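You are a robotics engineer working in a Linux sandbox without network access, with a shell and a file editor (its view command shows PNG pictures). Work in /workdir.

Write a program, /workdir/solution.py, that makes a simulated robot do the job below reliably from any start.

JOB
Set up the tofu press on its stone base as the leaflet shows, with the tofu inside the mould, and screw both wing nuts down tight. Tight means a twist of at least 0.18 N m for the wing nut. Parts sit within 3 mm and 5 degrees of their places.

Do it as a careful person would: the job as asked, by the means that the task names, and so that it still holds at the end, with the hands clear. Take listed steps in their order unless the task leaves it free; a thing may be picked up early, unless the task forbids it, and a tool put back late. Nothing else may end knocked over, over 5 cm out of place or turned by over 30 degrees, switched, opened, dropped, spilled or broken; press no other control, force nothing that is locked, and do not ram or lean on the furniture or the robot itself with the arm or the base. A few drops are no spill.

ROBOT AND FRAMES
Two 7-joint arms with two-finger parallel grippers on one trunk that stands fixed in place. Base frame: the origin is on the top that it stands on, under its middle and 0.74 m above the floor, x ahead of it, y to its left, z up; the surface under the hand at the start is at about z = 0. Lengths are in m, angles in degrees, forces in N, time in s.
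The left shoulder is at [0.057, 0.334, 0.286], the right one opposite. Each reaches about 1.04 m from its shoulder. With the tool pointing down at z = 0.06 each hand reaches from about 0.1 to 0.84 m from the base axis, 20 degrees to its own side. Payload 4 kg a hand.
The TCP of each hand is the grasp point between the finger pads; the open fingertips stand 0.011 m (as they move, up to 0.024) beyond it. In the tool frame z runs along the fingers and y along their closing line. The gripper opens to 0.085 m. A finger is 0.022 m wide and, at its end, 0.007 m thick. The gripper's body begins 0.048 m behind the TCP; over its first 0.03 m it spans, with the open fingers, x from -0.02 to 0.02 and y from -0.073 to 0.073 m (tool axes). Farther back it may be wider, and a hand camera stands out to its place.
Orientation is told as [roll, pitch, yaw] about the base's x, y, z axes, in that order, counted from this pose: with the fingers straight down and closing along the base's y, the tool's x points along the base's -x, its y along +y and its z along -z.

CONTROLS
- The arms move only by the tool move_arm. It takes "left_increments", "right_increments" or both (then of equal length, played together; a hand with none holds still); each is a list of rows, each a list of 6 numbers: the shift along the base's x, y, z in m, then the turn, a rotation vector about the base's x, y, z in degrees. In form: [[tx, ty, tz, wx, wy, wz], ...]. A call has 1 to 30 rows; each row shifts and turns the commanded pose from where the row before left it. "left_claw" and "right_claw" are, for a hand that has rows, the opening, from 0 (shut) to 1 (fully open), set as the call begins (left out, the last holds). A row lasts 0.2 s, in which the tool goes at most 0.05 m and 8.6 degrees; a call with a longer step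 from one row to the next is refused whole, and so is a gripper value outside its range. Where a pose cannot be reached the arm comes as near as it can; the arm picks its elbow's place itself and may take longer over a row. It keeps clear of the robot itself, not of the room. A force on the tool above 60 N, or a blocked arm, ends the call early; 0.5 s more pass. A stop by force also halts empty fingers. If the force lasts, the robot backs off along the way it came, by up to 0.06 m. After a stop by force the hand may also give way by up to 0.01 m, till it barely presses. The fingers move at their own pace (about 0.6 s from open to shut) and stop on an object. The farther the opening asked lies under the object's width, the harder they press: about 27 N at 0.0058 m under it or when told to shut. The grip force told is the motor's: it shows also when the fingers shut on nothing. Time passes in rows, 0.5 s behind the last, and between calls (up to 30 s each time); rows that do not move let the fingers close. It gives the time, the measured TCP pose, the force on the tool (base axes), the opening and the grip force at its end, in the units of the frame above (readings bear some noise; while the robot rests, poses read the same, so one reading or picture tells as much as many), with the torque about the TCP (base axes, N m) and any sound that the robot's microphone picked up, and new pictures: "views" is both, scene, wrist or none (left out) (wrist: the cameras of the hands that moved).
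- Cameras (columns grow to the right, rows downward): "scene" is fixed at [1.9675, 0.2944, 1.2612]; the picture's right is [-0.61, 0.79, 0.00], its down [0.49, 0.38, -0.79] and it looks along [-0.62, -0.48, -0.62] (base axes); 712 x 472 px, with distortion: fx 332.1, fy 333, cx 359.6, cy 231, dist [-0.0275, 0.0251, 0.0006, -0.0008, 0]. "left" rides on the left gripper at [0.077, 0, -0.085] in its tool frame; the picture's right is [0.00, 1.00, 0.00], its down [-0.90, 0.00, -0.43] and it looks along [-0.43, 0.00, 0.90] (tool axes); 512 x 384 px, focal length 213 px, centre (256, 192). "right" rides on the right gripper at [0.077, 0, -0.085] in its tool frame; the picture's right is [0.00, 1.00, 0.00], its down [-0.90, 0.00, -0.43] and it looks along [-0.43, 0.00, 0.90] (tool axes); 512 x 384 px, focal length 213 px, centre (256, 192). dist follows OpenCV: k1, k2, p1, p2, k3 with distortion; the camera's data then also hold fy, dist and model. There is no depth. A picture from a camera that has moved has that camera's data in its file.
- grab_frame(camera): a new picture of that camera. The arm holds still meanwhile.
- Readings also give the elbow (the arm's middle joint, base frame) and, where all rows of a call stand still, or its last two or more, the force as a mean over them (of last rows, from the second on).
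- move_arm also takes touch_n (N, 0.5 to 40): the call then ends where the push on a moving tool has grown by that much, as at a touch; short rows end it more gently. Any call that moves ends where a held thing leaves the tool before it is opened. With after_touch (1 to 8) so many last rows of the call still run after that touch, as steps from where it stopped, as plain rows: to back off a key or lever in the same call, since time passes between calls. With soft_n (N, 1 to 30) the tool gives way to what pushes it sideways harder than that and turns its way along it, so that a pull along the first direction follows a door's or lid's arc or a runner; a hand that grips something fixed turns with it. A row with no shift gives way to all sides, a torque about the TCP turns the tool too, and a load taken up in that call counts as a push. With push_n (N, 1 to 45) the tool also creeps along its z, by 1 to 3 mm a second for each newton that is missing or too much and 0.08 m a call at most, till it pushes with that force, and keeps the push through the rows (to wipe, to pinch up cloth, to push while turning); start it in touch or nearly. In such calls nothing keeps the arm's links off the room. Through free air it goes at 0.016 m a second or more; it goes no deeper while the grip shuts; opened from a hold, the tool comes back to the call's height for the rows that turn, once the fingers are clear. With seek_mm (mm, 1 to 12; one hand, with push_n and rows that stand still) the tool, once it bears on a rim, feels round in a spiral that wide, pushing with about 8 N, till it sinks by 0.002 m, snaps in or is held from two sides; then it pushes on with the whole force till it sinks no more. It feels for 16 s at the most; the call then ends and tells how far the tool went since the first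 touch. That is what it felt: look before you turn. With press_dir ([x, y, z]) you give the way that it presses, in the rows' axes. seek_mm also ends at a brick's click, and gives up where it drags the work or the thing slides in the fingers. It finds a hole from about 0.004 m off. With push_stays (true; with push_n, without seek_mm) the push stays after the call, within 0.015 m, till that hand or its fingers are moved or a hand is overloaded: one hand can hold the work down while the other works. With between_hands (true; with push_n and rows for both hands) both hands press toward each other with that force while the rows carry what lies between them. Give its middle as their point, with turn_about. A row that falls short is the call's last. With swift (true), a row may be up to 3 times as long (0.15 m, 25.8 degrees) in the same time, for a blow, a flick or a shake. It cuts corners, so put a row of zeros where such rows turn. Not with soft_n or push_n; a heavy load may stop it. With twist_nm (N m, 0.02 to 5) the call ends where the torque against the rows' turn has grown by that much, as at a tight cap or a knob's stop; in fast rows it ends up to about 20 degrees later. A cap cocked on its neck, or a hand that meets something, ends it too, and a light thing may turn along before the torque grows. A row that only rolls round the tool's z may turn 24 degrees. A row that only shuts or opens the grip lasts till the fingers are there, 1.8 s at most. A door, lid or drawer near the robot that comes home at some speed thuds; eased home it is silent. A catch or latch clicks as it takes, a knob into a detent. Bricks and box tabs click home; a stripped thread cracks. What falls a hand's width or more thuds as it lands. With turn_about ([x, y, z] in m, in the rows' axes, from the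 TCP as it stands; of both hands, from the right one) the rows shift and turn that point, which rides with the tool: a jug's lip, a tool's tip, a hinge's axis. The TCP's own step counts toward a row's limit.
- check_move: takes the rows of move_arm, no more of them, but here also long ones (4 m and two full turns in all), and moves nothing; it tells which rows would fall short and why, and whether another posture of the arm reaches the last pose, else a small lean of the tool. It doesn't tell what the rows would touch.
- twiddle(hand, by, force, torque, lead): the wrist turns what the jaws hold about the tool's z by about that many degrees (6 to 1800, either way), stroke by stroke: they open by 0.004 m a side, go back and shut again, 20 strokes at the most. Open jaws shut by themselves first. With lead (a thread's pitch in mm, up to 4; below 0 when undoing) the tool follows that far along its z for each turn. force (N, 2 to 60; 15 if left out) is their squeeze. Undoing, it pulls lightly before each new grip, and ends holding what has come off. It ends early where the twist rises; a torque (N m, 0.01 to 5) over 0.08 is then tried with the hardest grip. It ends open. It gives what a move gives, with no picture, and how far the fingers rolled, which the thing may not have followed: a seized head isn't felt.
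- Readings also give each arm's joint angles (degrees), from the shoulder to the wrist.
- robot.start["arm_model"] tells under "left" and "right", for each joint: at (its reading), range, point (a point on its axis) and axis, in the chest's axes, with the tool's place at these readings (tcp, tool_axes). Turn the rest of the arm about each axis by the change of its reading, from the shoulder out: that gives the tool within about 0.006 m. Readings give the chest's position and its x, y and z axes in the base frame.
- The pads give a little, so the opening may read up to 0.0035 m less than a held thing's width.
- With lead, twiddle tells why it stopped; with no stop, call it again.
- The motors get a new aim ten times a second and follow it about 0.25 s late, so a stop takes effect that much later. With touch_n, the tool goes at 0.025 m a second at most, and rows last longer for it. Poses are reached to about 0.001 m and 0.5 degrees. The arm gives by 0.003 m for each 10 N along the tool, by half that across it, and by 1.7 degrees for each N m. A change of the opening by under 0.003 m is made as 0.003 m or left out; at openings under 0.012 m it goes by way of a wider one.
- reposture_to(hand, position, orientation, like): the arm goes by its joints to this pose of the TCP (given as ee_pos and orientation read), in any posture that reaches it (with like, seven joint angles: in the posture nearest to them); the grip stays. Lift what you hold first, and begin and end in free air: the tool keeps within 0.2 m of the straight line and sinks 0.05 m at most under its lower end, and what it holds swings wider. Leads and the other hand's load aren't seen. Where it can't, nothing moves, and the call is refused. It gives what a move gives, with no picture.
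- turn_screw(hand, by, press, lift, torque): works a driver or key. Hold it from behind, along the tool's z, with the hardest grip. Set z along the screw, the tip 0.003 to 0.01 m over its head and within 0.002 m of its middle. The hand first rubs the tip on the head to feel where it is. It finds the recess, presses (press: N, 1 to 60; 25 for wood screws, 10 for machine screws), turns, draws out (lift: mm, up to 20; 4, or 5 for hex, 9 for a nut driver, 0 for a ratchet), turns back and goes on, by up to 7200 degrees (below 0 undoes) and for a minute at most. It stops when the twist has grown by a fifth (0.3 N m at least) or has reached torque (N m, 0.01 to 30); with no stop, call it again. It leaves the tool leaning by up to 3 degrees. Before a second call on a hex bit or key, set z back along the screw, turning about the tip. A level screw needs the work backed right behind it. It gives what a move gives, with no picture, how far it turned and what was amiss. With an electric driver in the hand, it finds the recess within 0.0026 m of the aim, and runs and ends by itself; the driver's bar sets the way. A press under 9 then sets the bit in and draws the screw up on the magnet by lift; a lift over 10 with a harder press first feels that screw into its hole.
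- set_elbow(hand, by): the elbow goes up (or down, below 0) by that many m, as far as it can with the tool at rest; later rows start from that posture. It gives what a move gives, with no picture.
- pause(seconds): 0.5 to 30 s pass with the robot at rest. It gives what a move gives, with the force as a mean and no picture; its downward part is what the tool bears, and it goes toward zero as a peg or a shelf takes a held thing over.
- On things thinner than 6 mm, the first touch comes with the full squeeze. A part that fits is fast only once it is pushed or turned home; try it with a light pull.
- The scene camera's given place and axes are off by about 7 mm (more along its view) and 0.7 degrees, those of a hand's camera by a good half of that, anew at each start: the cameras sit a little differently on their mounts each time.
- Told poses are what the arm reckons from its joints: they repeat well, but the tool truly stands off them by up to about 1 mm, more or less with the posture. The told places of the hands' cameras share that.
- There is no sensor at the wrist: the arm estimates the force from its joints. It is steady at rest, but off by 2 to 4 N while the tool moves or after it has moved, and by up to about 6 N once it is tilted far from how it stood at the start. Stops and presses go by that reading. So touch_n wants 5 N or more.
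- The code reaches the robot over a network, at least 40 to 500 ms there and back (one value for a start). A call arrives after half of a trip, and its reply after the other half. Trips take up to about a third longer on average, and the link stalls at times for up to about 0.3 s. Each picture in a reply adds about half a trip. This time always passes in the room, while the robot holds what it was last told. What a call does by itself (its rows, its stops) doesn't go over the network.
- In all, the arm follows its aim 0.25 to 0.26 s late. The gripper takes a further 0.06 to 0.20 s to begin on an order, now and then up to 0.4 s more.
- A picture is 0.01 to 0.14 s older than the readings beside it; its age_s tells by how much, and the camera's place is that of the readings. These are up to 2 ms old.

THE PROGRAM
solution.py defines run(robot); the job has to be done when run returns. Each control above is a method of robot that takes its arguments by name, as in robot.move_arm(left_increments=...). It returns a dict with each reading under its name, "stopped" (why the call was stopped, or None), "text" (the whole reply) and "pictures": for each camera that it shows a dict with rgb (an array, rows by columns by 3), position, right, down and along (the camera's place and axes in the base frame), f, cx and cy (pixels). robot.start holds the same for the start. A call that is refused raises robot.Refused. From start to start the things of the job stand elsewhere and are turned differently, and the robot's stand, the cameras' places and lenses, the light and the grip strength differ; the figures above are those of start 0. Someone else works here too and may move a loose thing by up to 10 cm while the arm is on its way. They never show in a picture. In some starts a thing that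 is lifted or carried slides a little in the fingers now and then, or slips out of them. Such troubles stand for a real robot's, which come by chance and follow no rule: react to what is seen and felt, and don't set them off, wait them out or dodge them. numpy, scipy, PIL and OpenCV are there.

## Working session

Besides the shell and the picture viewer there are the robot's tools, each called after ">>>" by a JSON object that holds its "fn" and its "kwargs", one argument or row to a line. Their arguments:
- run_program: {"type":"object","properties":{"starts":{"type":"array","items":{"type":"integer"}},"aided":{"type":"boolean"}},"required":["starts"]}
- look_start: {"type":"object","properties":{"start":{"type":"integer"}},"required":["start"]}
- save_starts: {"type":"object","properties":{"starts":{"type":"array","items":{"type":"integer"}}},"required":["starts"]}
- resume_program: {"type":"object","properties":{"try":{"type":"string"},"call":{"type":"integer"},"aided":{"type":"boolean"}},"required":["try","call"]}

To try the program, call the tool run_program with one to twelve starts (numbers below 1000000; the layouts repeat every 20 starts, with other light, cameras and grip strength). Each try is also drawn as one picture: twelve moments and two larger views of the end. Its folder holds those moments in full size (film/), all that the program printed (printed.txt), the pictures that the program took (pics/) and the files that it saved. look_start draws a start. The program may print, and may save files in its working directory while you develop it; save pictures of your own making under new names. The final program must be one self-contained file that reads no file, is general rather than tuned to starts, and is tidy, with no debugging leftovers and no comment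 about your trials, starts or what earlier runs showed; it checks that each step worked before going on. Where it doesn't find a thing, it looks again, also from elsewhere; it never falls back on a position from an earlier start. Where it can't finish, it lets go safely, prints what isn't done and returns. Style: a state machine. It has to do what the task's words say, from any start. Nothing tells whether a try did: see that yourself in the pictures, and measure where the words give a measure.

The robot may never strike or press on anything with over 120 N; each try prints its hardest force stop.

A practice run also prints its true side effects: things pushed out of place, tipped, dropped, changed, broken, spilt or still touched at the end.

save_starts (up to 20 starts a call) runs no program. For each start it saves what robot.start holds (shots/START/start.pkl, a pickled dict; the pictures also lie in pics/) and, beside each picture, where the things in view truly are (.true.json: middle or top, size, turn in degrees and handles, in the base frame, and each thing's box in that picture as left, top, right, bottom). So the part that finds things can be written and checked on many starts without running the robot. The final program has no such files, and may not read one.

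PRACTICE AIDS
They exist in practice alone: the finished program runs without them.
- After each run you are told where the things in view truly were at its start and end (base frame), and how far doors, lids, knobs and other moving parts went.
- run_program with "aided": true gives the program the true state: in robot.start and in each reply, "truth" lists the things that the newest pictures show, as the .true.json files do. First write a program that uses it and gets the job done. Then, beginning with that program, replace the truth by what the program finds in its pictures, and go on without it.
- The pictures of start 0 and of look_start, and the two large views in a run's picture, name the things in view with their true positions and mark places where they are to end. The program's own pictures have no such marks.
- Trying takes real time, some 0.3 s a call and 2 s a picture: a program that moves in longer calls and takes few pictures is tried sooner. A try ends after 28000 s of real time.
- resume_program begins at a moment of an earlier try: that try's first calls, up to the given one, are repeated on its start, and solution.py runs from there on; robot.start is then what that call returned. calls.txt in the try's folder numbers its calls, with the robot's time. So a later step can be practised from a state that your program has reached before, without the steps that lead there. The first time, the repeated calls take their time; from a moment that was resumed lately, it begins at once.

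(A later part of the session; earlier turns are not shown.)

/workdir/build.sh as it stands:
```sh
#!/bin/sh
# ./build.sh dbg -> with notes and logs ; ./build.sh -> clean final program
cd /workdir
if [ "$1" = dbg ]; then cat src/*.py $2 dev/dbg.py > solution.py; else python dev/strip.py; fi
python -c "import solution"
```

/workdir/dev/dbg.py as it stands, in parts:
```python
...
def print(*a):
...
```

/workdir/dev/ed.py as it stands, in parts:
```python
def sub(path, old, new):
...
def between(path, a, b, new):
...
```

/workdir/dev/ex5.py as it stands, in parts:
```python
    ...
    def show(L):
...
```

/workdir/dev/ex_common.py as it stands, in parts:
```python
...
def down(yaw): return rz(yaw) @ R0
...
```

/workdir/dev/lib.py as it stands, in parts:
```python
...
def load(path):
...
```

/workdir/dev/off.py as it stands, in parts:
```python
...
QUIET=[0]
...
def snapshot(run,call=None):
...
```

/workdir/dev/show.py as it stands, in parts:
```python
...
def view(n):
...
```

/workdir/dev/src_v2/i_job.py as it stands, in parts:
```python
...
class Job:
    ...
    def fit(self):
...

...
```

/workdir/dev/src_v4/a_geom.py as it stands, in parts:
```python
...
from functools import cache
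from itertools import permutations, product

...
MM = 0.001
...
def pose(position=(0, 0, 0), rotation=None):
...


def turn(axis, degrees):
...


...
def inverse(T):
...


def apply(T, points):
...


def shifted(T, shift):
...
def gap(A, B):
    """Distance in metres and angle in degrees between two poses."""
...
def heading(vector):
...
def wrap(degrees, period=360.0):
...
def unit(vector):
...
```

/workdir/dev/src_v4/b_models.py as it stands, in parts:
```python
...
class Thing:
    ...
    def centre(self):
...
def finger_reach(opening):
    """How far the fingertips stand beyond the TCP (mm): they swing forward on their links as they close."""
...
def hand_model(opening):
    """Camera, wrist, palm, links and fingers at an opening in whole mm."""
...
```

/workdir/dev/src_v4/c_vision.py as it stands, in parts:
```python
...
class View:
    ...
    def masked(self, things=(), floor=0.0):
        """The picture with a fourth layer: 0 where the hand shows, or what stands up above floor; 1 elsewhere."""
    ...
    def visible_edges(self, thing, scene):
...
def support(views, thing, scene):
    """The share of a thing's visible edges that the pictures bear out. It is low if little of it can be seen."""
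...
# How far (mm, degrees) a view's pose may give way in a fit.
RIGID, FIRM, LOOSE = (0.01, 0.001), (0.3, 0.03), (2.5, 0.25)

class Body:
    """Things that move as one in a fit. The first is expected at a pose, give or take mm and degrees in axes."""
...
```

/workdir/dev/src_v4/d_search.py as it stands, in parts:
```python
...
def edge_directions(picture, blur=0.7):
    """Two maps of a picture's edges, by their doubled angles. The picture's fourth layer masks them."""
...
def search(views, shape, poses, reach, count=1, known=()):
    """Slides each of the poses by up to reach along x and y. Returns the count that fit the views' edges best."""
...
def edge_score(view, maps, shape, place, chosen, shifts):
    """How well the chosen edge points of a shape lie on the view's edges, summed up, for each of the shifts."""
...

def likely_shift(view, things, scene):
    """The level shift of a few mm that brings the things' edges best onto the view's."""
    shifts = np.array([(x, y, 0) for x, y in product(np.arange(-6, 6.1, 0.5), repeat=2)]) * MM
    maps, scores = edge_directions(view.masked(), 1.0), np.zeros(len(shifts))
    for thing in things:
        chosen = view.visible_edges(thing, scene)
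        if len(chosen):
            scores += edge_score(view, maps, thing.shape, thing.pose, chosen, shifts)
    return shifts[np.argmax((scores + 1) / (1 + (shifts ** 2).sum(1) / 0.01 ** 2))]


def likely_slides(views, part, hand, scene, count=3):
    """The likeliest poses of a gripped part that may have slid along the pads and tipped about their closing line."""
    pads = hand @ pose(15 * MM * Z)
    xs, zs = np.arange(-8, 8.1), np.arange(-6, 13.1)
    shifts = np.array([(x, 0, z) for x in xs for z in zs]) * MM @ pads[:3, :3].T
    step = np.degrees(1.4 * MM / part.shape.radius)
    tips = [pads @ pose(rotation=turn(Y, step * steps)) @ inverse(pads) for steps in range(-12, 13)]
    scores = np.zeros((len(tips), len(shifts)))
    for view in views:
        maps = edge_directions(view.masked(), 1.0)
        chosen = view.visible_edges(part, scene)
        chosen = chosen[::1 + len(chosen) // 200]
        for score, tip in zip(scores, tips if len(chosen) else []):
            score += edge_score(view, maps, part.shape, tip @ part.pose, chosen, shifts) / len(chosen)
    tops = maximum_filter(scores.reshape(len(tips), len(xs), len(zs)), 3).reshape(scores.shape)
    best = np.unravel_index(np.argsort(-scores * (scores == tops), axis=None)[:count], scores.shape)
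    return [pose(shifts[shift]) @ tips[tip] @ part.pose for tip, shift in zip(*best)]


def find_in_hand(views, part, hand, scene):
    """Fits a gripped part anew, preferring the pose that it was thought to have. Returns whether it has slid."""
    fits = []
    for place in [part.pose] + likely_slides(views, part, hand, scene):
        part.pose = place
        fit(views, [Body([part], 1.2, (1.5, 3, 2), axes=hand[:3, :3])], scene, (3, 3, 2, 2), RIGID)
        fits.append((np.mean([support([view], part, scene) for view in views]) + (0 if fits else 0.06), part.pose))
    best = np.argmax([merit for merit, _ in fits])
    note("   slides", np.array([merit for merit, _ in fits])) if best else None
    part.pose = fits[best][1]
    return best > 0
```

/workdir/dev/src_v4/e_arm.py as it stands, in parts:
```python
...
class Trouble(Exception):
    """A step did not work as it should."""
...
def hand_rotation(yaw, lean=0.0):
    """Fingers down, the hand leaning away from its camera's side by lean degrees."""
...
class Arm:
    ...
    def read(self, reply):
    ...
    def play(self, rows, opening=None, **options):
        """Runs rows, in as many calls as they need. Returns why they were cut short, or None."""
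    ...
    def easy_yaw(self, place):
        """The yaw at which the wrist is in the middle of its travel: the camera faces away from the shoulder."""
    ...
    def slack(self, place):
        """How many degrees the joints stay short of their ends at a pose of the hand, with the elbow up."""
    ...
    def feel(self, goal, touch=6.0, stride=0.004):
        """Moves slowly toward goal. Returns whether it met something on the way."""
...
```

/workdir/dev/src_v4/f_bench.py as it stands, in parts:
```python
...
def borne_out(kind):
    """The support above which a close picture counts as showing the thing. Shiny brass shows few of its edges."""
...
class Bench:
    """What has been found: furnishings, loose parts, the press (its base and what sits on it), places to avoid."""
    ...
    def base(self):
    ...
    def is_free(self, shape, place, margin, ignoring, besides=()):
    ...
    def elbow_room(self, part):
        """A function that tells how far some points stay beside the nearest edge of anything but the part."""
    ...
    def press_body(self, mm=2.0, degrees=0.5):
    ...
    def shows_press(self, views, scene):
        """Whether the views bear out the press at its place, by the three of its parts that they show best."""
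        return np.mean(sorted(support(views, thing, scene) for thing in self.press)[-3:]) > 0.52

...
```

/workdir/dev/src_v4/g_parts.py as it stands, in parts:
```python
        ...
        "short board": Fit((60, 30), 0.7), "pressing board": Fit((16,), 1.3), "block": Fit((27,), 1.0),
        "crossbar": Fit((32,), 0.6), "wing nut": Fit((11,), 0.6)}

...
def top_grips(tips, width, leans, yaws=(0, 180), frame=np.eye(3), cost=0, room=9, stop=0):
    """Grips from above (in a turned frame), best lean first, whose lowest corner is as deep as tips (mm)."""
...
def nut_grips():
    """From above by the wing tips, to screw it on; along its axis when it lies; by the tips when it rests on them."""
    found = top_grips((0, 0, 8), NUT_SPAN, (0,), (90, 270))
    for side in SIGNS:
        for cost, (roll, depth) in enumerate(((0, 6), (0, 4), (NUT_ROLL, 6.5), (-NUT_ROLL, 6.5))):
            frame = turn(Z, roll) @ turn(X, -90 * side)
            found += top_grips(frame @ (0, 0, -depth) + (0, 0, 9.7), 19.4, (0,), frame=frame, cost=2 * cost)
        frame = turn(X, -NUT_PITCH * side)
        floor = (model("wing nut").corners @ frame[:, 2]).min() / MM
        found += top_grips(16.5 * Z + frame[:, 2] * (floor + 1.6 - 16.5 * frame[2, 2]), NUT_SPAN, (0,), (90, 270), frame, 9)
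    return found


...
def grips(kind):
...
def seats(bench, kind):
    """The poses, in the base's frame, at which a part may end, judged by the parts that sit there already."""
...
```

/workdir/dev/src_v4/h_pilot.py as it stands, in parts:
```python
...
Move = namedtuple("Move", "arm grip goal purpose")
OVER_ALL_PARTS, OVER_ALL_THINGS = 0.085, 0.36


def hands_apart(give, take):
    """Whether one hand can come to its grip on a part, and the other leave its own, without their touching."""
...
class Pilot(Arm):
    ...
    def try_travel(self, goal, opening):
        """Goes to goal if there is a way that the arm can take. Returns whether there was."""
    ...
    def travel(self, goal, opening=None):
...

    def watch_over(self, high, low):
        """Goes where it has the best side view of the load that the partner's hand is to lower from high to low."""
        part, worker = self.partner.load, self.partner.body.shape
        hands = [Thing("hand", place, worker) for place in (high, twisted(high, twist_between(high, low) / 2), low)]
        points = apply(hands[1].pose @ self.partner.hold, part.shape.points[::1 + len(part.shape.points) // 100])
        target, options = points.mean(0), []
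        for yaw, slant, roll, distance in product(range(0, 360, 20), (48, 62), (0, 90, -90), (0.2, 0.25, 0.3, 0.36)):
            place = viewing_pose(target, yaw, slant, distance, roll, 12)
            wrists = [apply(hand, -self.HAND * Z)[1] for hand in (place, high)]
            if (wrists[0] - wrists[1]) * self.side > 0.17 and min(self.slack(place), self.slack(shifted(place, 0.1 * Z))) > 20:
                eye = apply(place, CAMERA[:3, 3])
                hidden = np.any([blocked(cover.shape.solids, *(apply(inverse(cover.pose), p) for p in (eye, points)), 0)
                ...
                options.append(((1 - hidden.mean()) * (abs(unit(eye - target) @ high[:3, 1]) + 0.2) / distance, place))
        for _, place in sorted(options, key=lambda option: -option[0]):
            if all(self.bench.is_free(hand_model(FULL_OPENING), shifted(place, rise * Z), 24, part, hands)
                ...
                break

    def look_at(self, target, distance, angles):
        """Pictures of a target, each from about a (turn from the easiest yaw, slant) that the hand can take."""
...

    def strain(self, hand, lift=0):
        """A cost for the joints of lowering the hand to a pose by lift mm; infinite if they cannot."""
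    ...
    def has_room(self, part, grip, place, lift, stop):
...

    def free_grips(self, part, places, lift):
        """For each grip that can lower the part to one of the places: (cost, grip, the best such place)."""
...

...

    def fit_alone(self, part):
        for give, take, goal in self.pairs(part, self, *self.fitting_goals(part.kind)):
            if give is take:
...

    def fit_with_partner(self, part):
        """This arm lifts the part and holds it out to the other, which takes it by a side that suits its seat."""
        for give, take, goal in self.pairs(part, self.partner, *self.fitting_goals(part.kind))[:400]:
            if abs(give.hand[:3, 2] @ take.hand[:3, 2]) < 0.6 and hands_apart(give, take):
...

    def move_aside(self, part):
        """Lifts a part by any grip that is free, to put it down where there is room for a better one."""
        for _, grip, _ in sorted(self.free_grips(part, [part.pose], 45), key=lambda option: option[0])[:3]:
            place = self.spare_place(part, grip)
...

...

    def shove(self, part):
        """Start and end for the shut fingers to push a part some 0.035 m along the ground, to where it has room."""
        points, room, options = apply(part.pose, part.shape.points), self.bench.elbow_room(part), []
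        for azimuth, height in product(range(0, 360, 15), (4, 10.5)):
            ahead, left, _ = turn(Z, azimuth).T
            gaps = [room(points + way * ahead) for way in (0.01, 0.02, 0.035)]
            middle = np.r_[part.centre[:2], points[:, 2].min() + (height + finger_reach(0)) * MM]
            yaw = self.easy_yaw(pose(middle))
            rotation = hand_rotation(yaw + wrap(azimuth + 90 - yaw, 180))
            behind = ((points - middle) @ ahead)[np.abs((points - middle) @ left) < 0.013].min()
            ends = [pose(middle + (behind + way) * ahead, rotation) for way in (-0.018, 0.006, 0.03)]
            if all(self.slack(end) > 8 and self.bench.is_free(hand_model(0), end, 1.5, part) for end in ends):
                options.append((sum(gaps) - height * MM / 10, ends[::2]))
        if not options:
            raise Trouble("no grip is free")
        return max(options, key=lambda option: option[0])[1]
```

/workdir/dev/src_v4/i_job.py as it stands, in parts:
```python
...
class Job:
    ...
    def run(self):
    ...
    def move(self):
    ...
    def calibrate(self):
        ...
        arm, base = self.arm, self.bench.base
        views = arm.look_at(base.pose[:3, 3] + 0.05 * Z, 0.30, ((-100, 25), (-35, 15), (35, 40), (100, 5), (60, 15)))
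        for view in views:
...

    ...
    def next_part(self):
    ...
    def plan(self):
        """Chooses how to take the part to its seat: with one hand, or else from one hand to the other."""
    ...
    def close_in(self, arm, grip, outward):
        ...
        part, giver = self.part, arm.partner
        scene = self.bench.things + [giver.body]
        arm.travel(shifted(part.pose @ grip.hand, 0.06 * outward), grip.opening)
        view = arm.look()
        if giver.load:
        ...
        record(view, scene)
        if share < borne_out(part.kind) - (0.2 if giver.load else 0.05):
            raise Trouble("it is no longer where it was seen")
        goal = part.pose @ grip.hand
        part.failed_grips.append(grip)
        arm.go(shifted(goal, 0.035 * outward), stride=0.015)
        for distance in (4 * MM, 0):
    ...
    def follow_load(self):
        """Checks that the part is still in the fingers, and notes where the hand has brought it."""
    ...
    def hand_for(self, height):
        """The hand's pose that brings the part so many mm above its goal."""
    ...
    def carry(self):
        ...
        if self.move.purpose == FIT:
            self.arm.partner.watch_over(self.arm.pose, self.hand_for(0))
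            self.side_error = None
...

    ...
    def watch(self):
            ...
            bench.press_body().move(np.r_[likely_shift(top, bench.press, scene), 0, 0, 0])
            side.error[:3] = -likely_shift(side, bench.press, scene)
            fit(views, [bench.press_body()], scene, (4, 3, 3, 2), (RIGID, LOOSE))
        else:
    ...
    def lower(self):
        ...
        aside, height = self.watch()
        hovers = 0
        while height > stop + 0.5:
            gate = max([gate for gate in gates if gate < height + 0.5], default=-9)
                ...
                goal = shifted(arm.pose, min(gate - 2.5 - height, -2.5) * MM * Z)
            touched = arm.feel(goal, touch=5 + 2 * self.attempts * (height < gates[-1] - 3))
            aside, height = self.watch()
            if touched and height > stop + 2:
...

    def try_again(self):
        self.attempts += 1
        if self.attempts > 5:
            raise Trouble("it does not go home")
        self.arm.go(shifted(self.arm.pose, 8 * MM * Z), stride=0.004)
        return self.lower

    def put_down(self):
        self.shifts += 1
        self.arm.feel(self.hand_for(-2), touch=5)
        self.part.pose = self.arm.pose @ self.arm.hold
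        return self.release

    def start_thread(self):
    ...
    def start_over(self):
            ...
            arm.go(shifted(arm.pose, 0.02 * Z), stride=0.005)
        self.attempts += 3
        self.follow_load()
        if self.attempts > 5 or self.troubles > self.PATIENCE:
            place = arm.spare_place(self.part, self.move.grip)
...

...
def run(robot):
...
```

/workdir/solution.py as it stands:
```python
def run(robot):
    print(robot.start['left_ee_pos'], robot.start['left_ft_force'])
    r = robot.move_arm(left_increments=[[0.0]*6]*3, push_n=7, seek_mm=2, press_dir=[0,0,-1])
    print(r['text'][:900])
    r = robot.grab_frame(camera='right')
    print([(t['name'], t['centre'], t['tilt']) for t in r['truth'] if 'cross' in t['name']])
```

View /workdir/v/s.png

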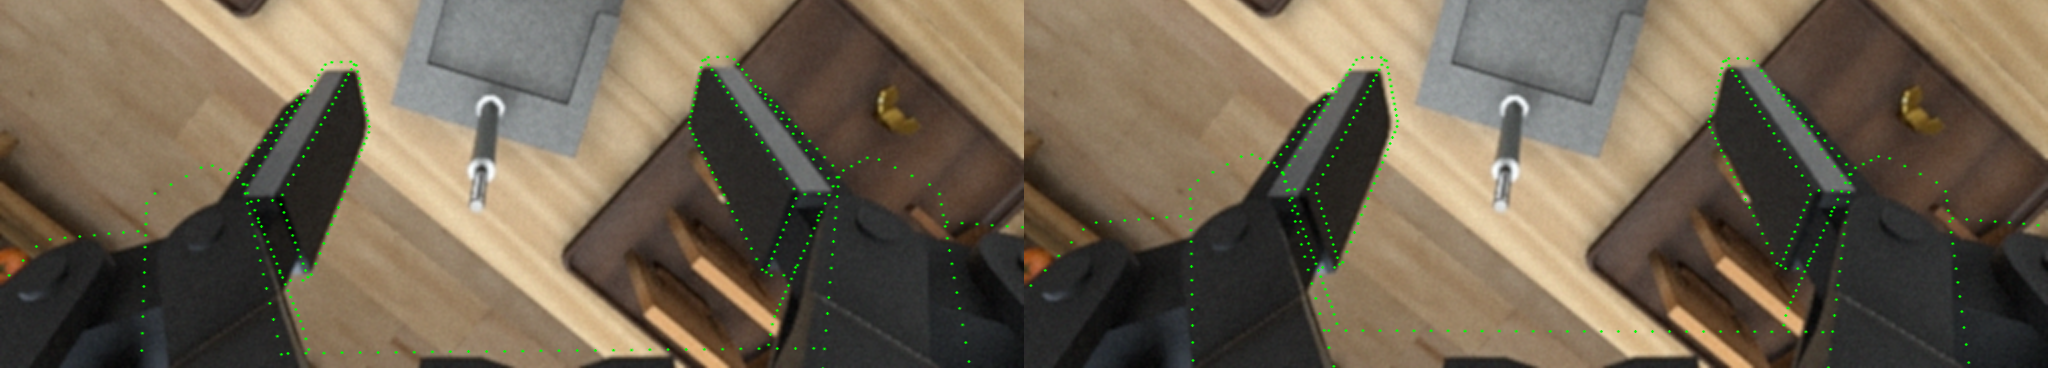

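```bash
cd /workdir; E="$(cat X)|stray|stroke|twists|watch|slides"; ./n 032_start15 640 815 "$E" | cut -c1-210 | head -30; echo; ./n 032_start17 570 614 "$E" | cut -c1-210 | head -24
```

```text
 640 take_over wing nut
 648 pick 0.61 [-0.7 -0.26 0.42] 43.60 29.30 [-0.5 0. -1.7] T[0 -1 1]/45
 657 spot [555 166 238] [0.08 -0.89 -0.46] 2.76
 683 start_thread wing nut
 688 on stud 0.59 [-0.04 -0.34 -0.61] T[-1 0 1]/0
 775 stop: stopped in row 3 (right hand): the torque grew by the amount asked; the commanded pose is now the measured one
 783 stop: stopped in row 4 (right hand): the held thing left the tool; the commanded pose is now the measured one
 793 INSPECT wing nut 0.54 [0.21 -0.16 0.1] [-0.11 -0.84 0.9] T[0 0 -1]/0
 799 examine 0.58 [269.31 -325.21 8.43] [-0.02 1. 0.01] T[0 1 1]/90
 799 plan [('left', 'pass on', 0, 35, [438, 264, 99]), ('right', 'fit', 0, 63, [406, -78, 142])]
 803 check: left hand would fall short: row 3, 4 (row 3: joint 6 at its end (1 is at the shoulder); short by 0.082 m and 6.0 degrees; another posture of the arm reaches t
 804 check: left hand would fall short: row 4, 5 (row 4: joint 6 at its end (1 is at the shoulder); short by 0.098 m and 8.0 degrees; another posture of the arm reaches t
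 805 check: left hand would fall short: row 4, 5 (row 4: joint 6 at its end (1 is at the shoulder); short by 0.099 m and 1.0 degrees; another posture of the arm reaches t
 805 RISE left [-15.7 8.2 6.5 98.8 -1.1 72.8 112.]
 807 check: left hand would fall short: row 3, 4 (row 3: joint 6 at its end (1 is at the shoulder); short by 0.079 m and 6.0 degrees; another posture of the arm reaches t
 808 check: left hand would fall short: row 4, 5 (row 4: joint 6 at its end (1 is at the shoulder); short by 0.095 m and 8.0 degrees; another posture of the arm reaches t
 809 check: left hand would fall short: row 4, 5 (row 4: joint 6 at its end (1 is at the shoulder); short by 0.097 m and 0.0 degrees; another posture of the arm reaches t
 809 UNTANGLE left [-15.3 6.7 6.2 89.4 -0.5 83.9 111.1]
 809 RISE left [-15.3 6.7 6.2 89.4 -0.5 83.9 111.1]
 812 check: left hand would fall short: row 3, 4 (row 3: joint 6 at its end (1 is at the shoulder); short by 0.08 m and 6.0 degrees; another posture of the arm reaches th
 813 check: left hand would fall short: row 4, 5 (row 4: joint 6 at its end (1 is at the shoulder); short by 0.097 m and 8.0 degrees; another posture of the arm reaches t
 814 check: left hand would fall short: row 4, 5 (row 4: joint 6 at its end (1 is at the shoulder); short by 0.097 m and 2.0 degrees; another posture of the arm reaches t
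 814 PRINT wing nut: the left arm finds no way to its goal

 581 INSPECT crossbar 0.82 [-0.13 -0.02 -1.08] [-0.81 -0.04 -0.15] T[-2 1 1]/0
 587 examine 0.61 [398.87 205.09 13.15] [-0.31 0.95 -0.01] T[-1 1 1]/90
 587 nudge wing nut
 599 examine 0.61 [415.18 234.28 13.59] [-0.31 0.95 -0.01] T[-1 1 0]/90
 599 plan [('right', 'pass on', 0, 35, [438, -264, 99]), ('left', 'fit', 0, 39, [509, -69, 141])]
 602 check: right hand would fall short: row 3 (row 3: joint 4 at its end (1 is at the shoulder); short by 0.007 m and 1.0 degrees; another posture of the arm reaches the
 603 check: right hand would fall short: row 4 (row 4: joint 4 at its end (1 is at the shoulder); short by 0.008 m and 1.0 degrees; another posture of the arm reaches the
 604 check: right hand would fall short: row 4 (row 4: joint 4 at its end (1 is at the shoulder); short by 0.008 m and 1.0 degrees; another posture of the arm reaches the
 604 RISE right [-34.8 9. -16.1 98.3 2.5 72.8 108.]
 606 check: right hand would fall short: row 3, 4 (row 3: joint 6 at its end (1 is at the shoulder); short by 0.05 m and 4.0 degrees; another posture of the arm reaches t
 607 check: right hand would fall short: row 4, 5 (row 4: joint 6 at its end (1 is at the shoulder); short by 0.063 m and 7.0 degrees; another posture of the arm reaches 
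 608 check: right hand would fall short: row 4, 5 (row 4: joint 6 at its end (1 is at the shoulder); short by 0.059 m and 5.0 degrees; another posture of the arm reaches 
 608 UNTANGLE right [-34.5 7.3 -15.7 88.9 1.9 83.8 108.6]
 608 RISE right [-34.5 7.3 -15.7 88.9 1.9 83.8 108.6]
 611 check: right hand would fall short: row 3, 4 (row 3: joint 6 at its end (1 is at the shoulder); short by 0.062 m and 5.0 degrees; another posture of the arm reaches 
 612 check: right hand would fall short: row 4, 5 (row 4: joint 6 at its end (1 is at the shoulder); short by 0.076 m and 8.0 degrees; another posture of the arm reaches 
 613 check: right hand would fall short: row 4, 5 (row 4: joint 6 at its end (1 is at the shoulder); short by 0.07 m and 6.0 degrees; another posture of the arm reaches t
 613 PRINT wing nut: the right arm finds no way to its goal
```

```bash
cd /workdir && E="$(cat X)|stray|stroke|twists|watch|slides"; ./n 032_start8 590 802 "$E" | cut -c1-190 | head -40; cat dev/off.py
```

```text
 594 examine 0.74 [398.69 145.97 14.21] [0.31 0.95 -0.03] T[-1 0 0]/90
 594 plan [('left', 'pass on', 0, 25, [437, 267, 101]), ('right', 'fit', 0, 62, [419, -88, 141])]
 601 pick 0.74 [0.88 -0.05 0.63] 19.20 45.30 [0. 1. 2.] T[-1 0 0]/90
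 606 take_over wing nut
 614 pick 0.64 [0.23 0.29 0.36] 43.60 44.50 [1.1 -2.3 2.] T[1 -2 1]/46
 619 UNTANGLE left [3.3 9.2 28.9 98.5 175.2 -73.8 -63.3]
 619 RISE left [3.3 9.2 28.9 98.5 175.2 -73.8 -63.3]
 627 spot [345 42 310] [0.37 -0.65 -0.66] 2.37
 647 start_thread wing nut
 654 on stud 0.65 [0.44 0.03 -0.16] T[-1 -1 0]/0
 739 stop: stopped in row 18 (right hand): the torque grew by the amount asked; the commanded pose is now the measured one
 750 stop: stopped in row 3 (right hand): the held thing left the tool; the commanded pose is now the measured one
 753 stop: stopped in row 4 (right hand): the held thing left the tool; the commanded pose is now the measured one
 763 INSPECT wing nut 0.50 [0.03 0.27 -2.15] [0.53 -1.03 1.49] T[0 -1 1]/0
 769 examine 0.60 [335.13 -335.12 8.47] [-0.02 1. -0.02] T[0 -2 1]/90
 769 plan [('right', 'put down', 0, 44, [382, -168, 8])]
 776 pick 0.64 [-0.19 0.53 0.22] 19.20 44.80 [-0.2 -1.1 0.4] T[0 -2 1]/90
 780 put_down wing nut
 789 examine 0.72 [383.89 -181.51 7.26] [-0.34 0.94 0.05] T[0 -2 2]/90
 789 nudge wing nut
 801 examine 0.56 [425.53 -176.91 6.66] [-0.3 0.95 0.05] T[-1 -2 2]/90
 801 nudge wing nut
 801 PRINT wing nut: no grip is free
# offline harness: job=snapshot(run, call) with a kinematic fake robot (no vision)
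exec(open('/workdir/dev/lib.py').read())
import builtins
QUIET=[0]
def note(*a):
    if not QUIET[0]: print(*a)
def record(*a): pass
class Fake:
    class Refused(Exception): pass
    def __init__(s): s.start=pickle.load(open('/workdir/shots/0/start.pkl','rb'))
    def check_move(s,**k): return {'text':''}
def fake_go(self,*w,opening=None,**k):
    self.pose=w[-1]; self.wrist_roll=-self.side*self.wrist_strain(self.pose)
    if opening is not None: self.opening=opening
Arm.go=fake_go
def snapshot(run,call=None):
    run=sorted(glob.glob(f'/workdir/runs/{run}'))[-1]; S=pickle.load(open(run+'/snap.pkl','rb'))
    if call is None: return S
    n=max(k for k in S if k<=call); return restore(S[n])
def restore(s):
    j=Job(Fake()); j.todo=list(s['todo']); j.arm=j.arms[s['arm']]; j.uncalibrated=[]
    for k,L in s['bench'].items(): setattr(j.bench,k,[Thing(*t) for t in L])
    for a in j.arms: a.go(a.parking,opening=85); a.is_tangled=False
    return j
def choose(j):
    j.next_part(); QUIET[0]+=1; j.plan(); QUIET[0]-=1
    return j.moves
def hover(j):
    m=j.moves[-1]; j.moves=[m]; j.arm=m.arm; a=m.arm; a.load=j.part; a.hold=inverse(m.grip.hand); a.opening=m.grip.width
    a.go(j.hand_for(FITS[j.part.kind].gates[0]+24)); j.part.pose=a.pose@a.hold; a.partner.go(a.partner.parking,opening=85); return a
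```

```bash
cd /workdir && cat > /tmp/t.py <<'E'
exec(open('/workdir/dev/off.py').read())
j=snapshot('032_start15',820)
part=[p for p in j.bench.loose if p.kind=='wing nut'][0]
print(part.pose, [(t.kind,(t.centre*1000).round(),heading(t.pose[:3,0])) for t in j.bench.furnishings])
r,l=j.arms
for g in grips('wing nut'):
    h=part.pose@g.hand
    if h[2,2]<-0.65: print(g.cost, h[:3,2], round(r.slack(h)), round(r.slack(shifted(h,.045*Z))), r.has_room(part,g,part.pose,45,0), round(l.slack(h)))
E
python /tmp/t.py; grep -a " plan \[(" runs/03[02]_*/notes.txt | grep -av "\[('\(left\|right\)', 'fit'.*\])\]$" | head -0
python - <<'E'
import glob,re
import numpy as np
for d in sorted(glob.glob('/workdir/runs/03[02]_*')):
    seen=set()
    for l in open(d+'/notes.txt',errors='ignore'):
        m=re.search(r'examine 0\.\d+ \[ *(\S+) +(\S+)',l)
        if m: p=np.array([float(m[1]),float(m[2])])
        m=re.search(r"plan \[\('(\w+)', '([a-z ]+)'",l)
        if m:
            s=1 if m[1]=='left' else -1; dist=np.linalg.norm(p-(57,334*s))
            if (p[1]*s<0 or dist<300) and (m[1],round(dist,-1)) not in seen: seen.add((m[1],round(dist,-1))); print(d[-10:],l.split()[0],m[1],m[2],p.round(),round(dist))
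E
```

```text
[[-0.85 -0.03  0.53  0.26]
 [ 0.53  0.01  0.85 -0.33]
 [-0.02  1.    0.01  0.01]
 [ 0.    0.    0.    1.  ]] [('leaflet', array([209., -32., 136.]), np.float64(92.64181084853082)), ('tray', array([ 485., -324.,    4.]), np.float64(95.81425856869218)), ('tray', array([477., 272.,   3.]), np.float64(88.63793786540117))]
0 [ 0.03 -0.01 -1.  ] -52 -7 True 30
0 [ 0.03 -0.01 -1.  ] -52 -7 True 13
2 [ 0.03 -0.01 -1.  ] -50 -7 True 30
2 [ 0.03 -0.01 -1.  ] -50 -7 True 13
4 [-0.24  0.16 -0.96] 19 22 False -90
4 [-0.24  0.16 -0.96] -4 -1 False -90
6 [ 0.29 -0.17 -0.94] -43 -35 False 52
6 [ 0.29 -0.17 -0.94] -43 -35 False 23
9 [ 0.3   0.44 -0.84] -26 -24 False -90
9 [ 0.3   0.44 -0.84] -26 -24 False -90
30_start10 721 left pass on [ 299. -316.] 694
30_start10 741 right pass on [ 300. -316.] 243
30_start11 624 left pass on [343. 307.] 287
30_start12 615 left pass on [321. 261.] 273
30_start12 790 right pass on [ 325. -330.] 268
030_start8 768 right put down [ 335. -336.] 278
030_start9 643 left pass on [340. 327.] 283
030_start9 810 left pass on [ 272. -291.] 661
032_start0 614 left pass on [342. 364.] 286
032_start1 477 right fit [ 318. -357.] 262
32_start13 941 right pass on [ 309. -190.] 290
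32_start14 549 right fit [ 335. -370.] 280
32_start14 918 left pass on [ 449. -324.] 766
32_start14 989 left pass on [ 444. -137.] 610
32_start15 799 left pass on [ 269. -325.] 693
32_start16 237 right fit [ 316. -243.] 275
32_start17 599 right pass on [415. 234.] 672
32_start18 554 right fit [ 301. -370.] 247
32_start19 591 right fit [ 302. -263.] 255
032_start8 769 right put down [ 335. -335.] 278
```

```bash
cd /workdir && cat dev/w1.py dev/w2.py dev/ed.py
```

```text
# offline: first watch of each part, old fit against the one with the shift search
import sys; RUN=sys.argv[1]; sys.argv=['x',RUN+'_start0']
exec(open('/workdir/dev/show.py').read())
def note(*a): pass
from multiprocessing import Pool
def one(run):
    global P,R
    P,R=pickle.load(open(run+'/log.pkl','rb')); R={r['n']:r for r in R}; out=[]
    N=[int(l.split()[0]) for l in open(run+'/notes.txt') if ' spot ' in l]
    for n0 in N:
        n=min([k for k in R if k>n0]+[9999])
        if n+1 not in R: continue
        top,things=view(n); side,_=view(n+1); hand=Thing('hand',top.told,top.hand_shape)
        b=[t for t in things if t.kind=='base'][0]
        part=min([t for t in things if t.kind in FITS],key=lambda t:np.linalg.norm(t.centre-top.told[:3,3]))
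        press=[b]+[t for t in things if t.kind in FITS and np.linalg.norm(t.pose[:2,3]-b.pose[:2,3])<0.11 and t is not part]
        scene=things+[hand]; B=Bench(); B.press=press
        sup=lambda: np.array([np.mean([support([v],t,scene) for t in press if t.kind!='tofu']) for v in (top,side)])
        old=sup(); e0=side.error.copy(); side.error=np.zeros(6); top.error=np.zeros(6)
        s1=likely_shift(top,press,scene); B.press_body().move(np.r_[s1,0,0,0]); s2=likely_shift(side,press,scene); side.error[:3]=-s2
        fit([top,side],[B.press_body()],scene,(4,3,3,2),(RIGID,LOOSE)); new=sup()
        out.append((run[-7:],n,part.kind,old,new,s1[:2]*1000,-s2[:2]*1000,(side.error-e0)[:3]*1000,support([side],b,scene),support([side],press[-1],scene),support([top],b,scene)))
    return out
with Pool(2) as p: O=sum(p.map(one,sorted(glob.glob(f'/workdir/runs/{RUN}_*')),1),[])
print(len(O),np.mean([o[3] for o in O],0),np.mean([o[4] for o in O],0))
for o in O:
    if np.abs(o[3]-o[4]).max()>0.12 or max(o[8:10])<0.5 or np.abs(o[5]).max()>1.1: print(*o[:8],np.array(o[8:]))
# offline: support of the press in side views, at its place and displaced
import sys; RUN=sys.argv[1]; sys.argv=['x',RUN+'_start0']
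exec(open('/workdir/dev/show.py').read())
def note(*a): pass
from multiprocessing import Pool
def one(run):
    global P,R
    P,R=pickle.load(open(run+'/log.pkl','rb')); R={r['n']:r for r in R}; out=[]; rng=np.random.default_rng(1)
    N=[int(l.split()[0]) for l in open(run+'/notes.txt') if ' spot ' in l]
    for n0 in N:
        n=n0+2
        if n not in R or (run.endswith('t3') and n>900): continue
        row=[]
        for d in (0,12,30):
            side,things=view(n); top,_=view(n-1); hand=Thing('hand',top.told,top.hand_shape)
            b=[t for t in things if t.kind=='base'][0]
            part=min([t for t in things if t.kind in FITS],key=lambda t:np.linalg.norm(t.centre-top.told[:3,3]))
            press=[b]+[t for t in things if t.kind in FITS and np.linalg.norm(t.pose[:2,3]-b.pose[:2,3])<0.11 and t is not part]
            scene=things+[hand]; B=Bench(); B.press=press; side.error=np.zeros(6); top.error=np.zeros(6)
            B.press_body().move(np.r_[b.pose[:3,:3]@turn(Z,rng.choice([0,90,180,270,45,200]))@X*d*MM,0,0,0])
            B.press_body().move(np.r_[likely_shift(top,press,scene),0,0,0]); side.error[:3]=-likely_shift(side,press,scene)
            fit([top,side],[B.press_body()],scene,(4,3,3,2),(RIGID,LOOSE))
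            S=[support([side],t,scene) for t in press]; T=[support([top],t,scene) for t in press]; A=[support([top,side],t,scene) for t in press]
            row.append((max(S[0],S[-1]),np.mean(sorted(S)[-3:]),np.mean(sorted(A)[-3:]),max(A)))
        out.append((run[-7:],n,part.kind,np.array(row)))
    return out
with Pool(2) as p: O=sum(p.map(one,sorted(glob.glob(f'/workdir/runs/{RUN}_*')),1),[])
A=np.array([o[3] for o in O]); print(len(A)); print(np.percentile(A[:,0],[0,3,10,50],axis=0)); print(np.percentile(A[:,1],[50,90,97,100],axis=0)); print(np.percentile(A[:,2],[50,90,97,100],axis=0))
for o in O:
    if o[3][0,2]<0.56: print(*o[:3],o[3][0])
def sub(path, old, new):
    s=open(path).read(); assert s.count(old)==1,(path,old,s.count(old)); open(path,'w').write(s.replace(old,new))
def between(path, a, b, new):
    s=open(path).read(); i=s.index(a); j=s.index(b,i) if b else len(s); open(path,'w').write(s[:i]+new+s[j:])
```

```bash
cd /workdir && cat > /tmp/e.py <<'E'
exec(open('/workdir/dev/ed.py').read())
between('src/d_search.py','def likely_shift','def likely_slides','''def likely_shift(view, things, scene, rises=(0,)):
    """The shift of a few mm, level or with one of the rises, that brings the things' edges best onto the view's."""
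    steps = np.linspace(-7, 7, 21)
    shifts = np.array(list(product(steps, steps, rises))) * MM
    maps, scores = edge_directions(view.masked(), 1.0), np.zeros(len(shifts))
    for thing in things:
        chosen = view.visible_edges(thing, scene)
        if len(chosen):
            scores += edge_score(view, maps, thing.shape, thing.pose, chosen, shifts)
    return shifts[np.argmax((scores + 1) / (1 + (shifts ** 2).sum(1) / 0.01 ** 2))]


''')
sub('src/i_job.py',"side.error[:3] = -likely_shift(side, bench.press, scene)","side.error[:3] = -likely_shift(side, bench.press, scene, range(-3, 4))")
E
python /tmp/e.py; cat > dev/w3.py <<'E'
# offline: support of the press in top/side views, at its place and displaced
import sys; RUN=sys.argv[1]; sys.argv=['x',RUN+'_start0']
exec(open('/workdir/dev/show.py').read())
def note(*a): pass
from multiprocessing import Pool
def one(run):
    global P,R
    P,R=pickle.load(open(run+'/log.pkl','rb')); R={r['n']:r for r in R}; out=[]; rng=np.random.default_rng(1)
    N=[int(l.split()[0]) for l in open(run+'/notes.txt') if ' spot ' in l][:13]
    for n0 in N:
        n=n0+2
        if n not in R: continue
        row=[]
        for d,loose in ((0,(2.5,0.25)),(0,(2.5,0.5)),(20,(2.5,0.5))):
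            side,things=view(n); top,_=view(n-1); hand=Thing('hand',top.told,top.hand_shape)
            b=[t for t in things if t.kind=='base'][0]
            part=min([t for t in things if t.kind in FITS],key=lambda t:np.linalg.norm(t.centre-top.told[:3,3]))
            press=[b]+[t for t in things if t.kind in FITS and np.linalg.norm(t.pose[:2,3]-b.pose[:2,3])<0.11 and t is not part]
            scene=things+[hand]; B=Bench(); B.press=press; side.error=np.zeros(6); top.error=np.zeros(6)
            B.press_body().move(np.r_[b.pose[:3,:3]@turn(Z,rng.choice([0,90,180,270,45,200]))@X*d*MM,0,0,0])
            B.press_body().move(np.r_[likely_shift(top,press,scene),0,0,0]); side.error[:3]=-likely_shift(side,press,scene,range(-3,4))
            fit([top,side],[B.press_body()],scene,(5,4,3,3,2),(RIGID,loose))
            f=lambda V:np.mean(sorted(support(V,t,scene) for t in press)[-3:])
            row.append((f([top]),f([side]),max(f([top]),f([side])),f([top,side]),np.linalg.norm(side.error[:3])*1000,np.degrees(np.linalg.norm(side.error[3:]))))
        out.append((run[-7:],n,part.kind,np.array(row)))
    return out
with Pool(2) as p: O=sum(p.map(one,sorted(glob.glob(f'/workdir/runs/{RUN}_*')),1),[])
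A=np.array([o[3] for o in O]); print(len(A))
for k in (0,1): print(np.percentile(A[:,k],[0,3,10,50,95],axis=0))
print(np.percentile(A[:,2],[50,90,97,100],axis=0))
for o in O:
    if o[3][1,3]<0.56: print(*o[:3],o[3][1])
E
time python dev/w3.py 032
```

```text
135
[[0.18 0.47 0.63 0.65 0.55 0.03]
 [0.27 0.55 0.66 0.67 0.62 0.08]
 [0.34 0.65 0.7  0.7  1.06 0.17]
 [0.71 0.77 0.78 0.78 1.98 0.3 ]
 [0.82 0.84 0.85 0.84 4.8  0.68]]
[[0.18 0.47 0.66 0.66 0.48 0.04]
 [0.28 0.55 0.68 0.69 0.73 0.1 ]
 [0.35 0.66 0.72 0.71 1.11 0.22]
 [0.71 0.77 0.78 0.78 2.12 0.38]
 [0.82 0.84 0.85 0.85 5.16 0.9 ]]
[[0.32 0.37 0.38 0.4  2.91 0.49]
 [0.43 0.5  0.5  0.5  5.24 0.81]
 [0.49 0.56 0.56 0.55 6.32 0.92]
 [0.6  0.6  0.6  0.62 7.75 1.2 ]]
real	4m50.856s
user	9m18.638s
sys	0m6.228s
```

```bash
cd /workdir && cat > /tmp/e.py <<'E'
exec(open('/workdir/dev/ed.py').read())
J,H,G,D,C,A,F=['src/'+f+'.py' for f in ('i_job','h_pilot','g_parts','d_search','c_vision','e_arm','f_bench')]
sub(C,"(0.3, 0.03), (2.5, 0.25)","(0.3, 0.03), (2.5, 0.5)")
sub(J,"scene, (4, 3, 3, 2), (RIGID, LOOSE))","scene, (5, 4, 3, 3, 2), (RIGID, LOOSE))")
sub(F,"[-3:]) > 0.52","[-3:]) > 0.54")
# calibration
sub(J,"views = arm.look_at(base.pose[:3, 3] + 0.05 * Z, 0.30, ((-100, 25), (-35, 15), (35, 40), (100, 5), (60, 15)))",
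 "angles = (-100, 25), (-35, 15), (35, 40), (100, 5), (60, 15), (50, -30)\n        views = arm.look_at(base.pose[:3, 3] + 0.05 * Z, 0.30, angles)")
# slides
between(D,'def find_in_hand',None,'''def find_in_hand(views, part, hand, scene):
    """Fits a gripped part anew. Returns whether it has slid; any slide but a downward one needs clear proof."""
    fits = []
    for place in [part.pose] + likely_slides(views, part, hand, scene):
        part.pose = place
        fit(views, [Body([part], 1.2, (1.5, 3, 2), axes=hand[:3, :3])], scene, (3, 3, 2, 2), RIGID)
        merit = np.mean([support([view], part, scene) for view in views])
        if fits:
            slide = (apply(part.pose @ inverse(fits[0][1]), hand[:3, 3]) - hand[:3, 3]) / MM
            merit -= 0.06 + 0.04 * np.clip(np.linalg.norm(slide) + 1.2 * min(slide[2], 0), 0, 4)
        fits.append((merit, part.pose))
    best = np.argmax([merit for merit, _ in fits])
    note("   slides", np.array([merit for merit, _ in fits])) if best else None
    part.pose = fits[best][1]
    return best > 0
''')
# planning
sub(H,"self.pairs(part, self.partner, *self.fitting_goals(part.kind))[:400]","self.pairs(part, self.partner)[:400]")
sub(H,"self.pairs(part, self, *self.fitting_goals(part.kind))","self.pairs(part, self)")
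between(H,'    def free_grips','    def fit_alone','''    def ways_to_lift(self, part):
        """(cost, grip) for the grips that can lift the part as it lies; from the far side, high over all else."""
        lift = 45 if part.centre[1] * self.side > -0.1 else 200
        hands = [(grip, part.pose @ grip.hand) for grip in grips(part.kind)
                 if all(grip is not failed for failed in part.failed_grips)]
        costs = [(self.strain(hand, lift) + grip.cost / 2, grip) for grip, hand in hands if hand[2, 2] < STEEP]
        return [(cost, grip) for cost, grip in costs if cost < np.inf and self.has_room(part, grip, part.pose, 45, 0)]

    def ways_to_seat(self, part):
        """(cost, grip, the best goal for it) for the grips that can lower the part onto one of its seats."""
        goals, lift, found = self.fitting_goals(part.kind), FITS[part.kind].gates[0] + 30, []
        for grip in grips(part.kind):
            hands = [(goal @ grip.hand, goal) for goal in goals if (goal @ grip.hand)[2, 2] < STEEP]
            costs = [(self.strain(hand, lift) + gap(part.pose, goal)[1] / 90 + 20 * max(hand[1, 2] * self.side, 0), goal)
                     for hand, goal in hands if all(grip is not failed for failed in part.failed_grips)]
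            for cost, goal in sorted(costs, key=lambda option: option[0])[:6]:
                if cost < np.inf and self.has_room(part, grip, goal, lift, grip.stop):
                    found.append((cost + grip.cost / 2, grip, goal))
                    break
        return found

    def pairs(self, part, taker):
        """Grips of this arm on the part as it lies, each with a grip and a goal of the taker's, best first."""
        both = product(self.ways_to_lift(part), taker.ways_to_seat(part))
        return [(give, take, goal) for (_, give), (_, take, goal) in sorted(both, key=lambda p: p[0][0] + p[1][0])]

    def fitting_goals(self, kind):
        """The seats that this arm may aim at. Of two studs it leaves its partner the one in easier reach."""
        goals = [self.bench.base.pose @ seat for seat in seats(self.bench, kind)]
        if kind != "wing nut":
            return goals
        studs = np.array([goal[:3, 3] for goal in goals])
        reaches = np.maximum(np.linalg.norm(studs - self.shoulder, axis=1),
                             np.linalg.norm(studs[::-1] - self.partner.shoulder, axis=1))
        return [goal for goal, reach in zip(goals, reaches) if reach < reaches.min() + 0.01]

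''')
sub(H,"for _, grip, _ in sorted(self.free_grips(part, [part.pose], 45), key=lambda option: option[0])[:3]:","for _, grip in sorted(self.ways_to_lift(part), key=lambda option: option[0])[:3]:")
sub(H,"OVER_ALL_PARTS, OVER_ALL_THINGS = 0.085, 0.36\n","OVER_ALL_PARTS, OVER_ALL_THINGS = 0.085, 0.36\n# The fingers point down at least this much when they take a part up or set it down.\nSTEEP = -0.65\n")
between(H,'    def shove',None,'''    def shove(self, part):
        """Start and end for the shut fingers to push a part along the ground, to where it has room and is in reach."""
        points, room, options = apply(part.pose, part.shape.points), self.bench.elbow_room(part), []
        outward = unit((part.centre - self.shoulder) * (1, 1, 0))
        for azimuth, height, lean in product(range(0, 360, 15), (4, 6.5, 10.5), (0, 14)):
            ahead, left, _ = turn(Z, azimuth).T
            gaps = [room(points + way * ahead) for way in (0.01, 0.02, 0.035)]
            cramped = max(0.3 - np.linalg.norm((part.centre + 0.035 * ahead - self.shoulder)[:2]), 0)
            tips = np.r_[part.centre[:2], points[:, 2].min() + height * MM]
            yaw = self.easy_yaw(pose(tips))
            rotation = turn(np.cross(Z, outward), lean) @ hand_rotation(yaw + wrap(azimuth + 90 - yaw, 180))
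            behind = ((points - tips) @ ahead)[np.abs((points - tips) @ left) < 0.013].min()
            ends = [pose(tips + (behind + way) * ahead, rotation) @ pose(-finger_reach(0) * MM * Z)
                    for way in (-0.018, 0.006, 0.03)]
            if all(self.strain(end, 40) < 12 and self.bench.is_free(hand_model(0), end, 1.5, part) for end in ends):
                options.append((sum(np.minimum(gaps, 0.04)) - 3 * cramped - (height + lean) * MM / 10, ends[::2]))
        if not options:
            raise Trouble("no grip is free")
        return max(options, key=lambda option: option[0])[1]
''')
sub(G,'''        for cost, (roll, depth) in enumerate(((0, 6), (0, 4), (NUT_ROLL, 6.5), (-NUT_ROLL, 6.5))):
            frame = turn(Z, roll) @ turn(X, -90 * side)
            found += top_grips(frame @ (0, 0, -depth) + (0, 0, 9.7), 19.4, (0,), frame=frame, cost=2 * cost)
''','''        for cost, roll, depth, leans in ((0, 0, 6, [0]), (2, 0, 4, [0]), (4, NUT_ROLL, 6.5, [0]),
                                         (6, -NUT_ROLL, 6.5, [0]), (7, 0, 7, [14, -14])):
            frame = turn(Z, roll) @ turn(X, -90 * side)
            found += top_grips(frame @ (0, 0, -depth) + (0, 0, 9.7), 19.4, leans, frame=frame, cost=cost)
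''')
sub(G,'"crossbar": Fit((32,), 0.6)','"crossbar": Fit((32, 8), 0.6)')
sub(J,'''        scene = self.bench.things + [giver.body]
        arm.travel(''','''        scene = self.bench.things + [giver.body]
        part.failed_grips.append(grip)
        arm.travel(''')
sub(J,'''        if share < borne_out(part.kind) - (0.2 if giver.load else 0.05):
            raise Trouble("it is no longer where it was seen")
        goal = part.pose @ grip.hand
        part.failed_grips.append(grip)
''','''        if share < borne_out(part.kind) - (0.2 if giver.load else 0.05):
            part.failed_grips = []
            raise Trouble("it is no longer where it was seen")
        goal = part.pose @ grip.hand
''')
# lowering
sub(J,'''        hovers = 0
        while height''','''        hovers, unloaded = 0, arm.force[2]
        while height''')
sub(J,'''            touched = arm.feel(goal, touch=5 + 2 * self.attempts * (height < gates[-1] - 3))
''','''            touch = 5 + min(2 * self.attempts, 6) * (height < gates[-1] - 3)
            touched = arm.feel(goal, touch) or arm.force[2] > unloaded + touch + 1
''')
between(J,'    def try_again','    def put_down','''    def try_again(self):
        """By turns, lifts the part a little to line it up anew, and lets the hand feel round for the way in."""
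        self.attempts += 1
        if self.attempts > 6:
            raise Trouble("it does not go home")
        if self.attempts % 2 or self.part.kind == "tofu":
            self.arm.go(shifted(self.arm.pose, 8 * MM * Z), stride=0.004)
        else:
            self.arm.play([[0.0] * 6] * 3, push_n=6, seek_mm=2.5, press_dir=[0, 0, -1])
            note("SEEK", self.arm.force)
        return self.lower

''')
sub(J,'''        self.attempts += 3
        self.follow_load()
        if self.attempts > 5 or''','''        self.attempts += 4
        self.follow_load()
        if self.attempts > 7 or''')
sub(J,"self.arm.partner.watch_over(self.arm.pose, self.hand_for(0))","self.arm.partner.watch_over(self.arm.pose, self.hand_for(0), skip=2 * self.troubles)")
sub(H,'''    def watch_over(self, high, low):
        """Goes where it has the best side view of the load that the partner's hand is to lower from high to low."""''','''    def watch_over(self, high, low, skip):
        """Goes to the best side view, after skip others, of the load that the partner lowers from high to low."""''')
between(H,'        for _, place in sorted(options, key=lambda option: -option[0]):','    def look_at','''        free = (place for _, place in sorted(options, key=lambda option: -option[0])
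                if all(self.bench.is_free(hand_model(FULL_OPENING), shifted(place, rise * Z), 24, part, hands)
                       for rise in (0, 0.05, 0.1, 0.15)))
        skipped = list(islice(free, skip))
        for place in chain(free, skipped):
            if self.try_travel(place, FULL_OPENING):
                note("spot", np.int32(place[:3, 3] * 1000), place[:3, 2])
                break

''')
sub('src/a_geom.py',"from itertools import permutations, product","from itertools import chain, islice, permutations, product")
E
python /tmp/e.py; cat > /tmp/t.py <<'E'
exec(open('/workdir/dev/off.py').read())
for run,call in (('032_start15',820),('032_start17',590),('032_start17',605),('032_start8',592),('032_start14',915),('030_start9',808),('030_start10',719)):
    j=snapshot(run,call); t=time.time()
    j.next_part(); p=j.part; print(run,(p.centre*1000).round(),p.pose[:3,2],end=' '); QUIET[0]=1; nx=j.plan(); QUIET[0]=0
    print(nx.__name__,[(m.arm.name,m.purpose,m.grip.cost,((j.bench.base.pose@m.goal)[:3,3]*1000).round()) for m in j.moves], round(time.time()-t))
    if nx.__name__=='nudge':
        a,b=j.arm.shove(p); print('  shove',a[:3,3],b[:3,3],a[:3,2])
E
python /tmp/t.py
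```

```text
032_start15 [ 269. -325.    8.] [0.53 0.85 0.01] pick [('right', 'pass on', 8, array([ 440., -265.,  100.])), ('left', 'fit', 0, array([407., -79., 142.]))] 1
032_start17 [399. 206.  13.] [0.73 0.68 0.  ] nudge [] 0
  shove [0.38 0.18 0.04] [0.41 0.22 0.04] [ 0.  0. -1.]
032_start17 [399. 206.  13.] [0.73 0.68 0.  ] nudge [] 0
  shove [0.38 0.18 0.04] [0.41 0.22 0.04] [ 0.  0. -1.]
032_start8 [396. 147.  14.] [ 0.06  1.   -0.  ] pick [('left', 'pass on', 0, array([437., 268., 102.])), ('right', 'fit', 0, array([627., -74., 142.]))] 1
032_start14 [ 450. -326.   16.] [0.98 0.19 0.  ] pick [('left', 'pass on', 6, array([437., 268., 102.])), ('right', 'fit', 0, array([ 654., -106.,  142.]))] 1
030_start9 [ 272. -291.   10.] [ 0.94 -0.35 -0.  ] pick [('right', 'pass on', 8, array([ 437., -268.,  102.])), ('left', 'fit', 0, array([473., 108., 142.]))] 1
030_start10 [ 300. -318.    9.] [ 0.05  1.   -0.  ] pick [('right', 'pass on', 8, array([ 440., -265.,  100.])), ('left', 'fit', 0, array([640.,  14., 141.]))] 1
```

```bash
cd /workdir && rm -f resume.pkl; ./build.sh dbg && python -c "import solution"
```

```text
(no output)
```

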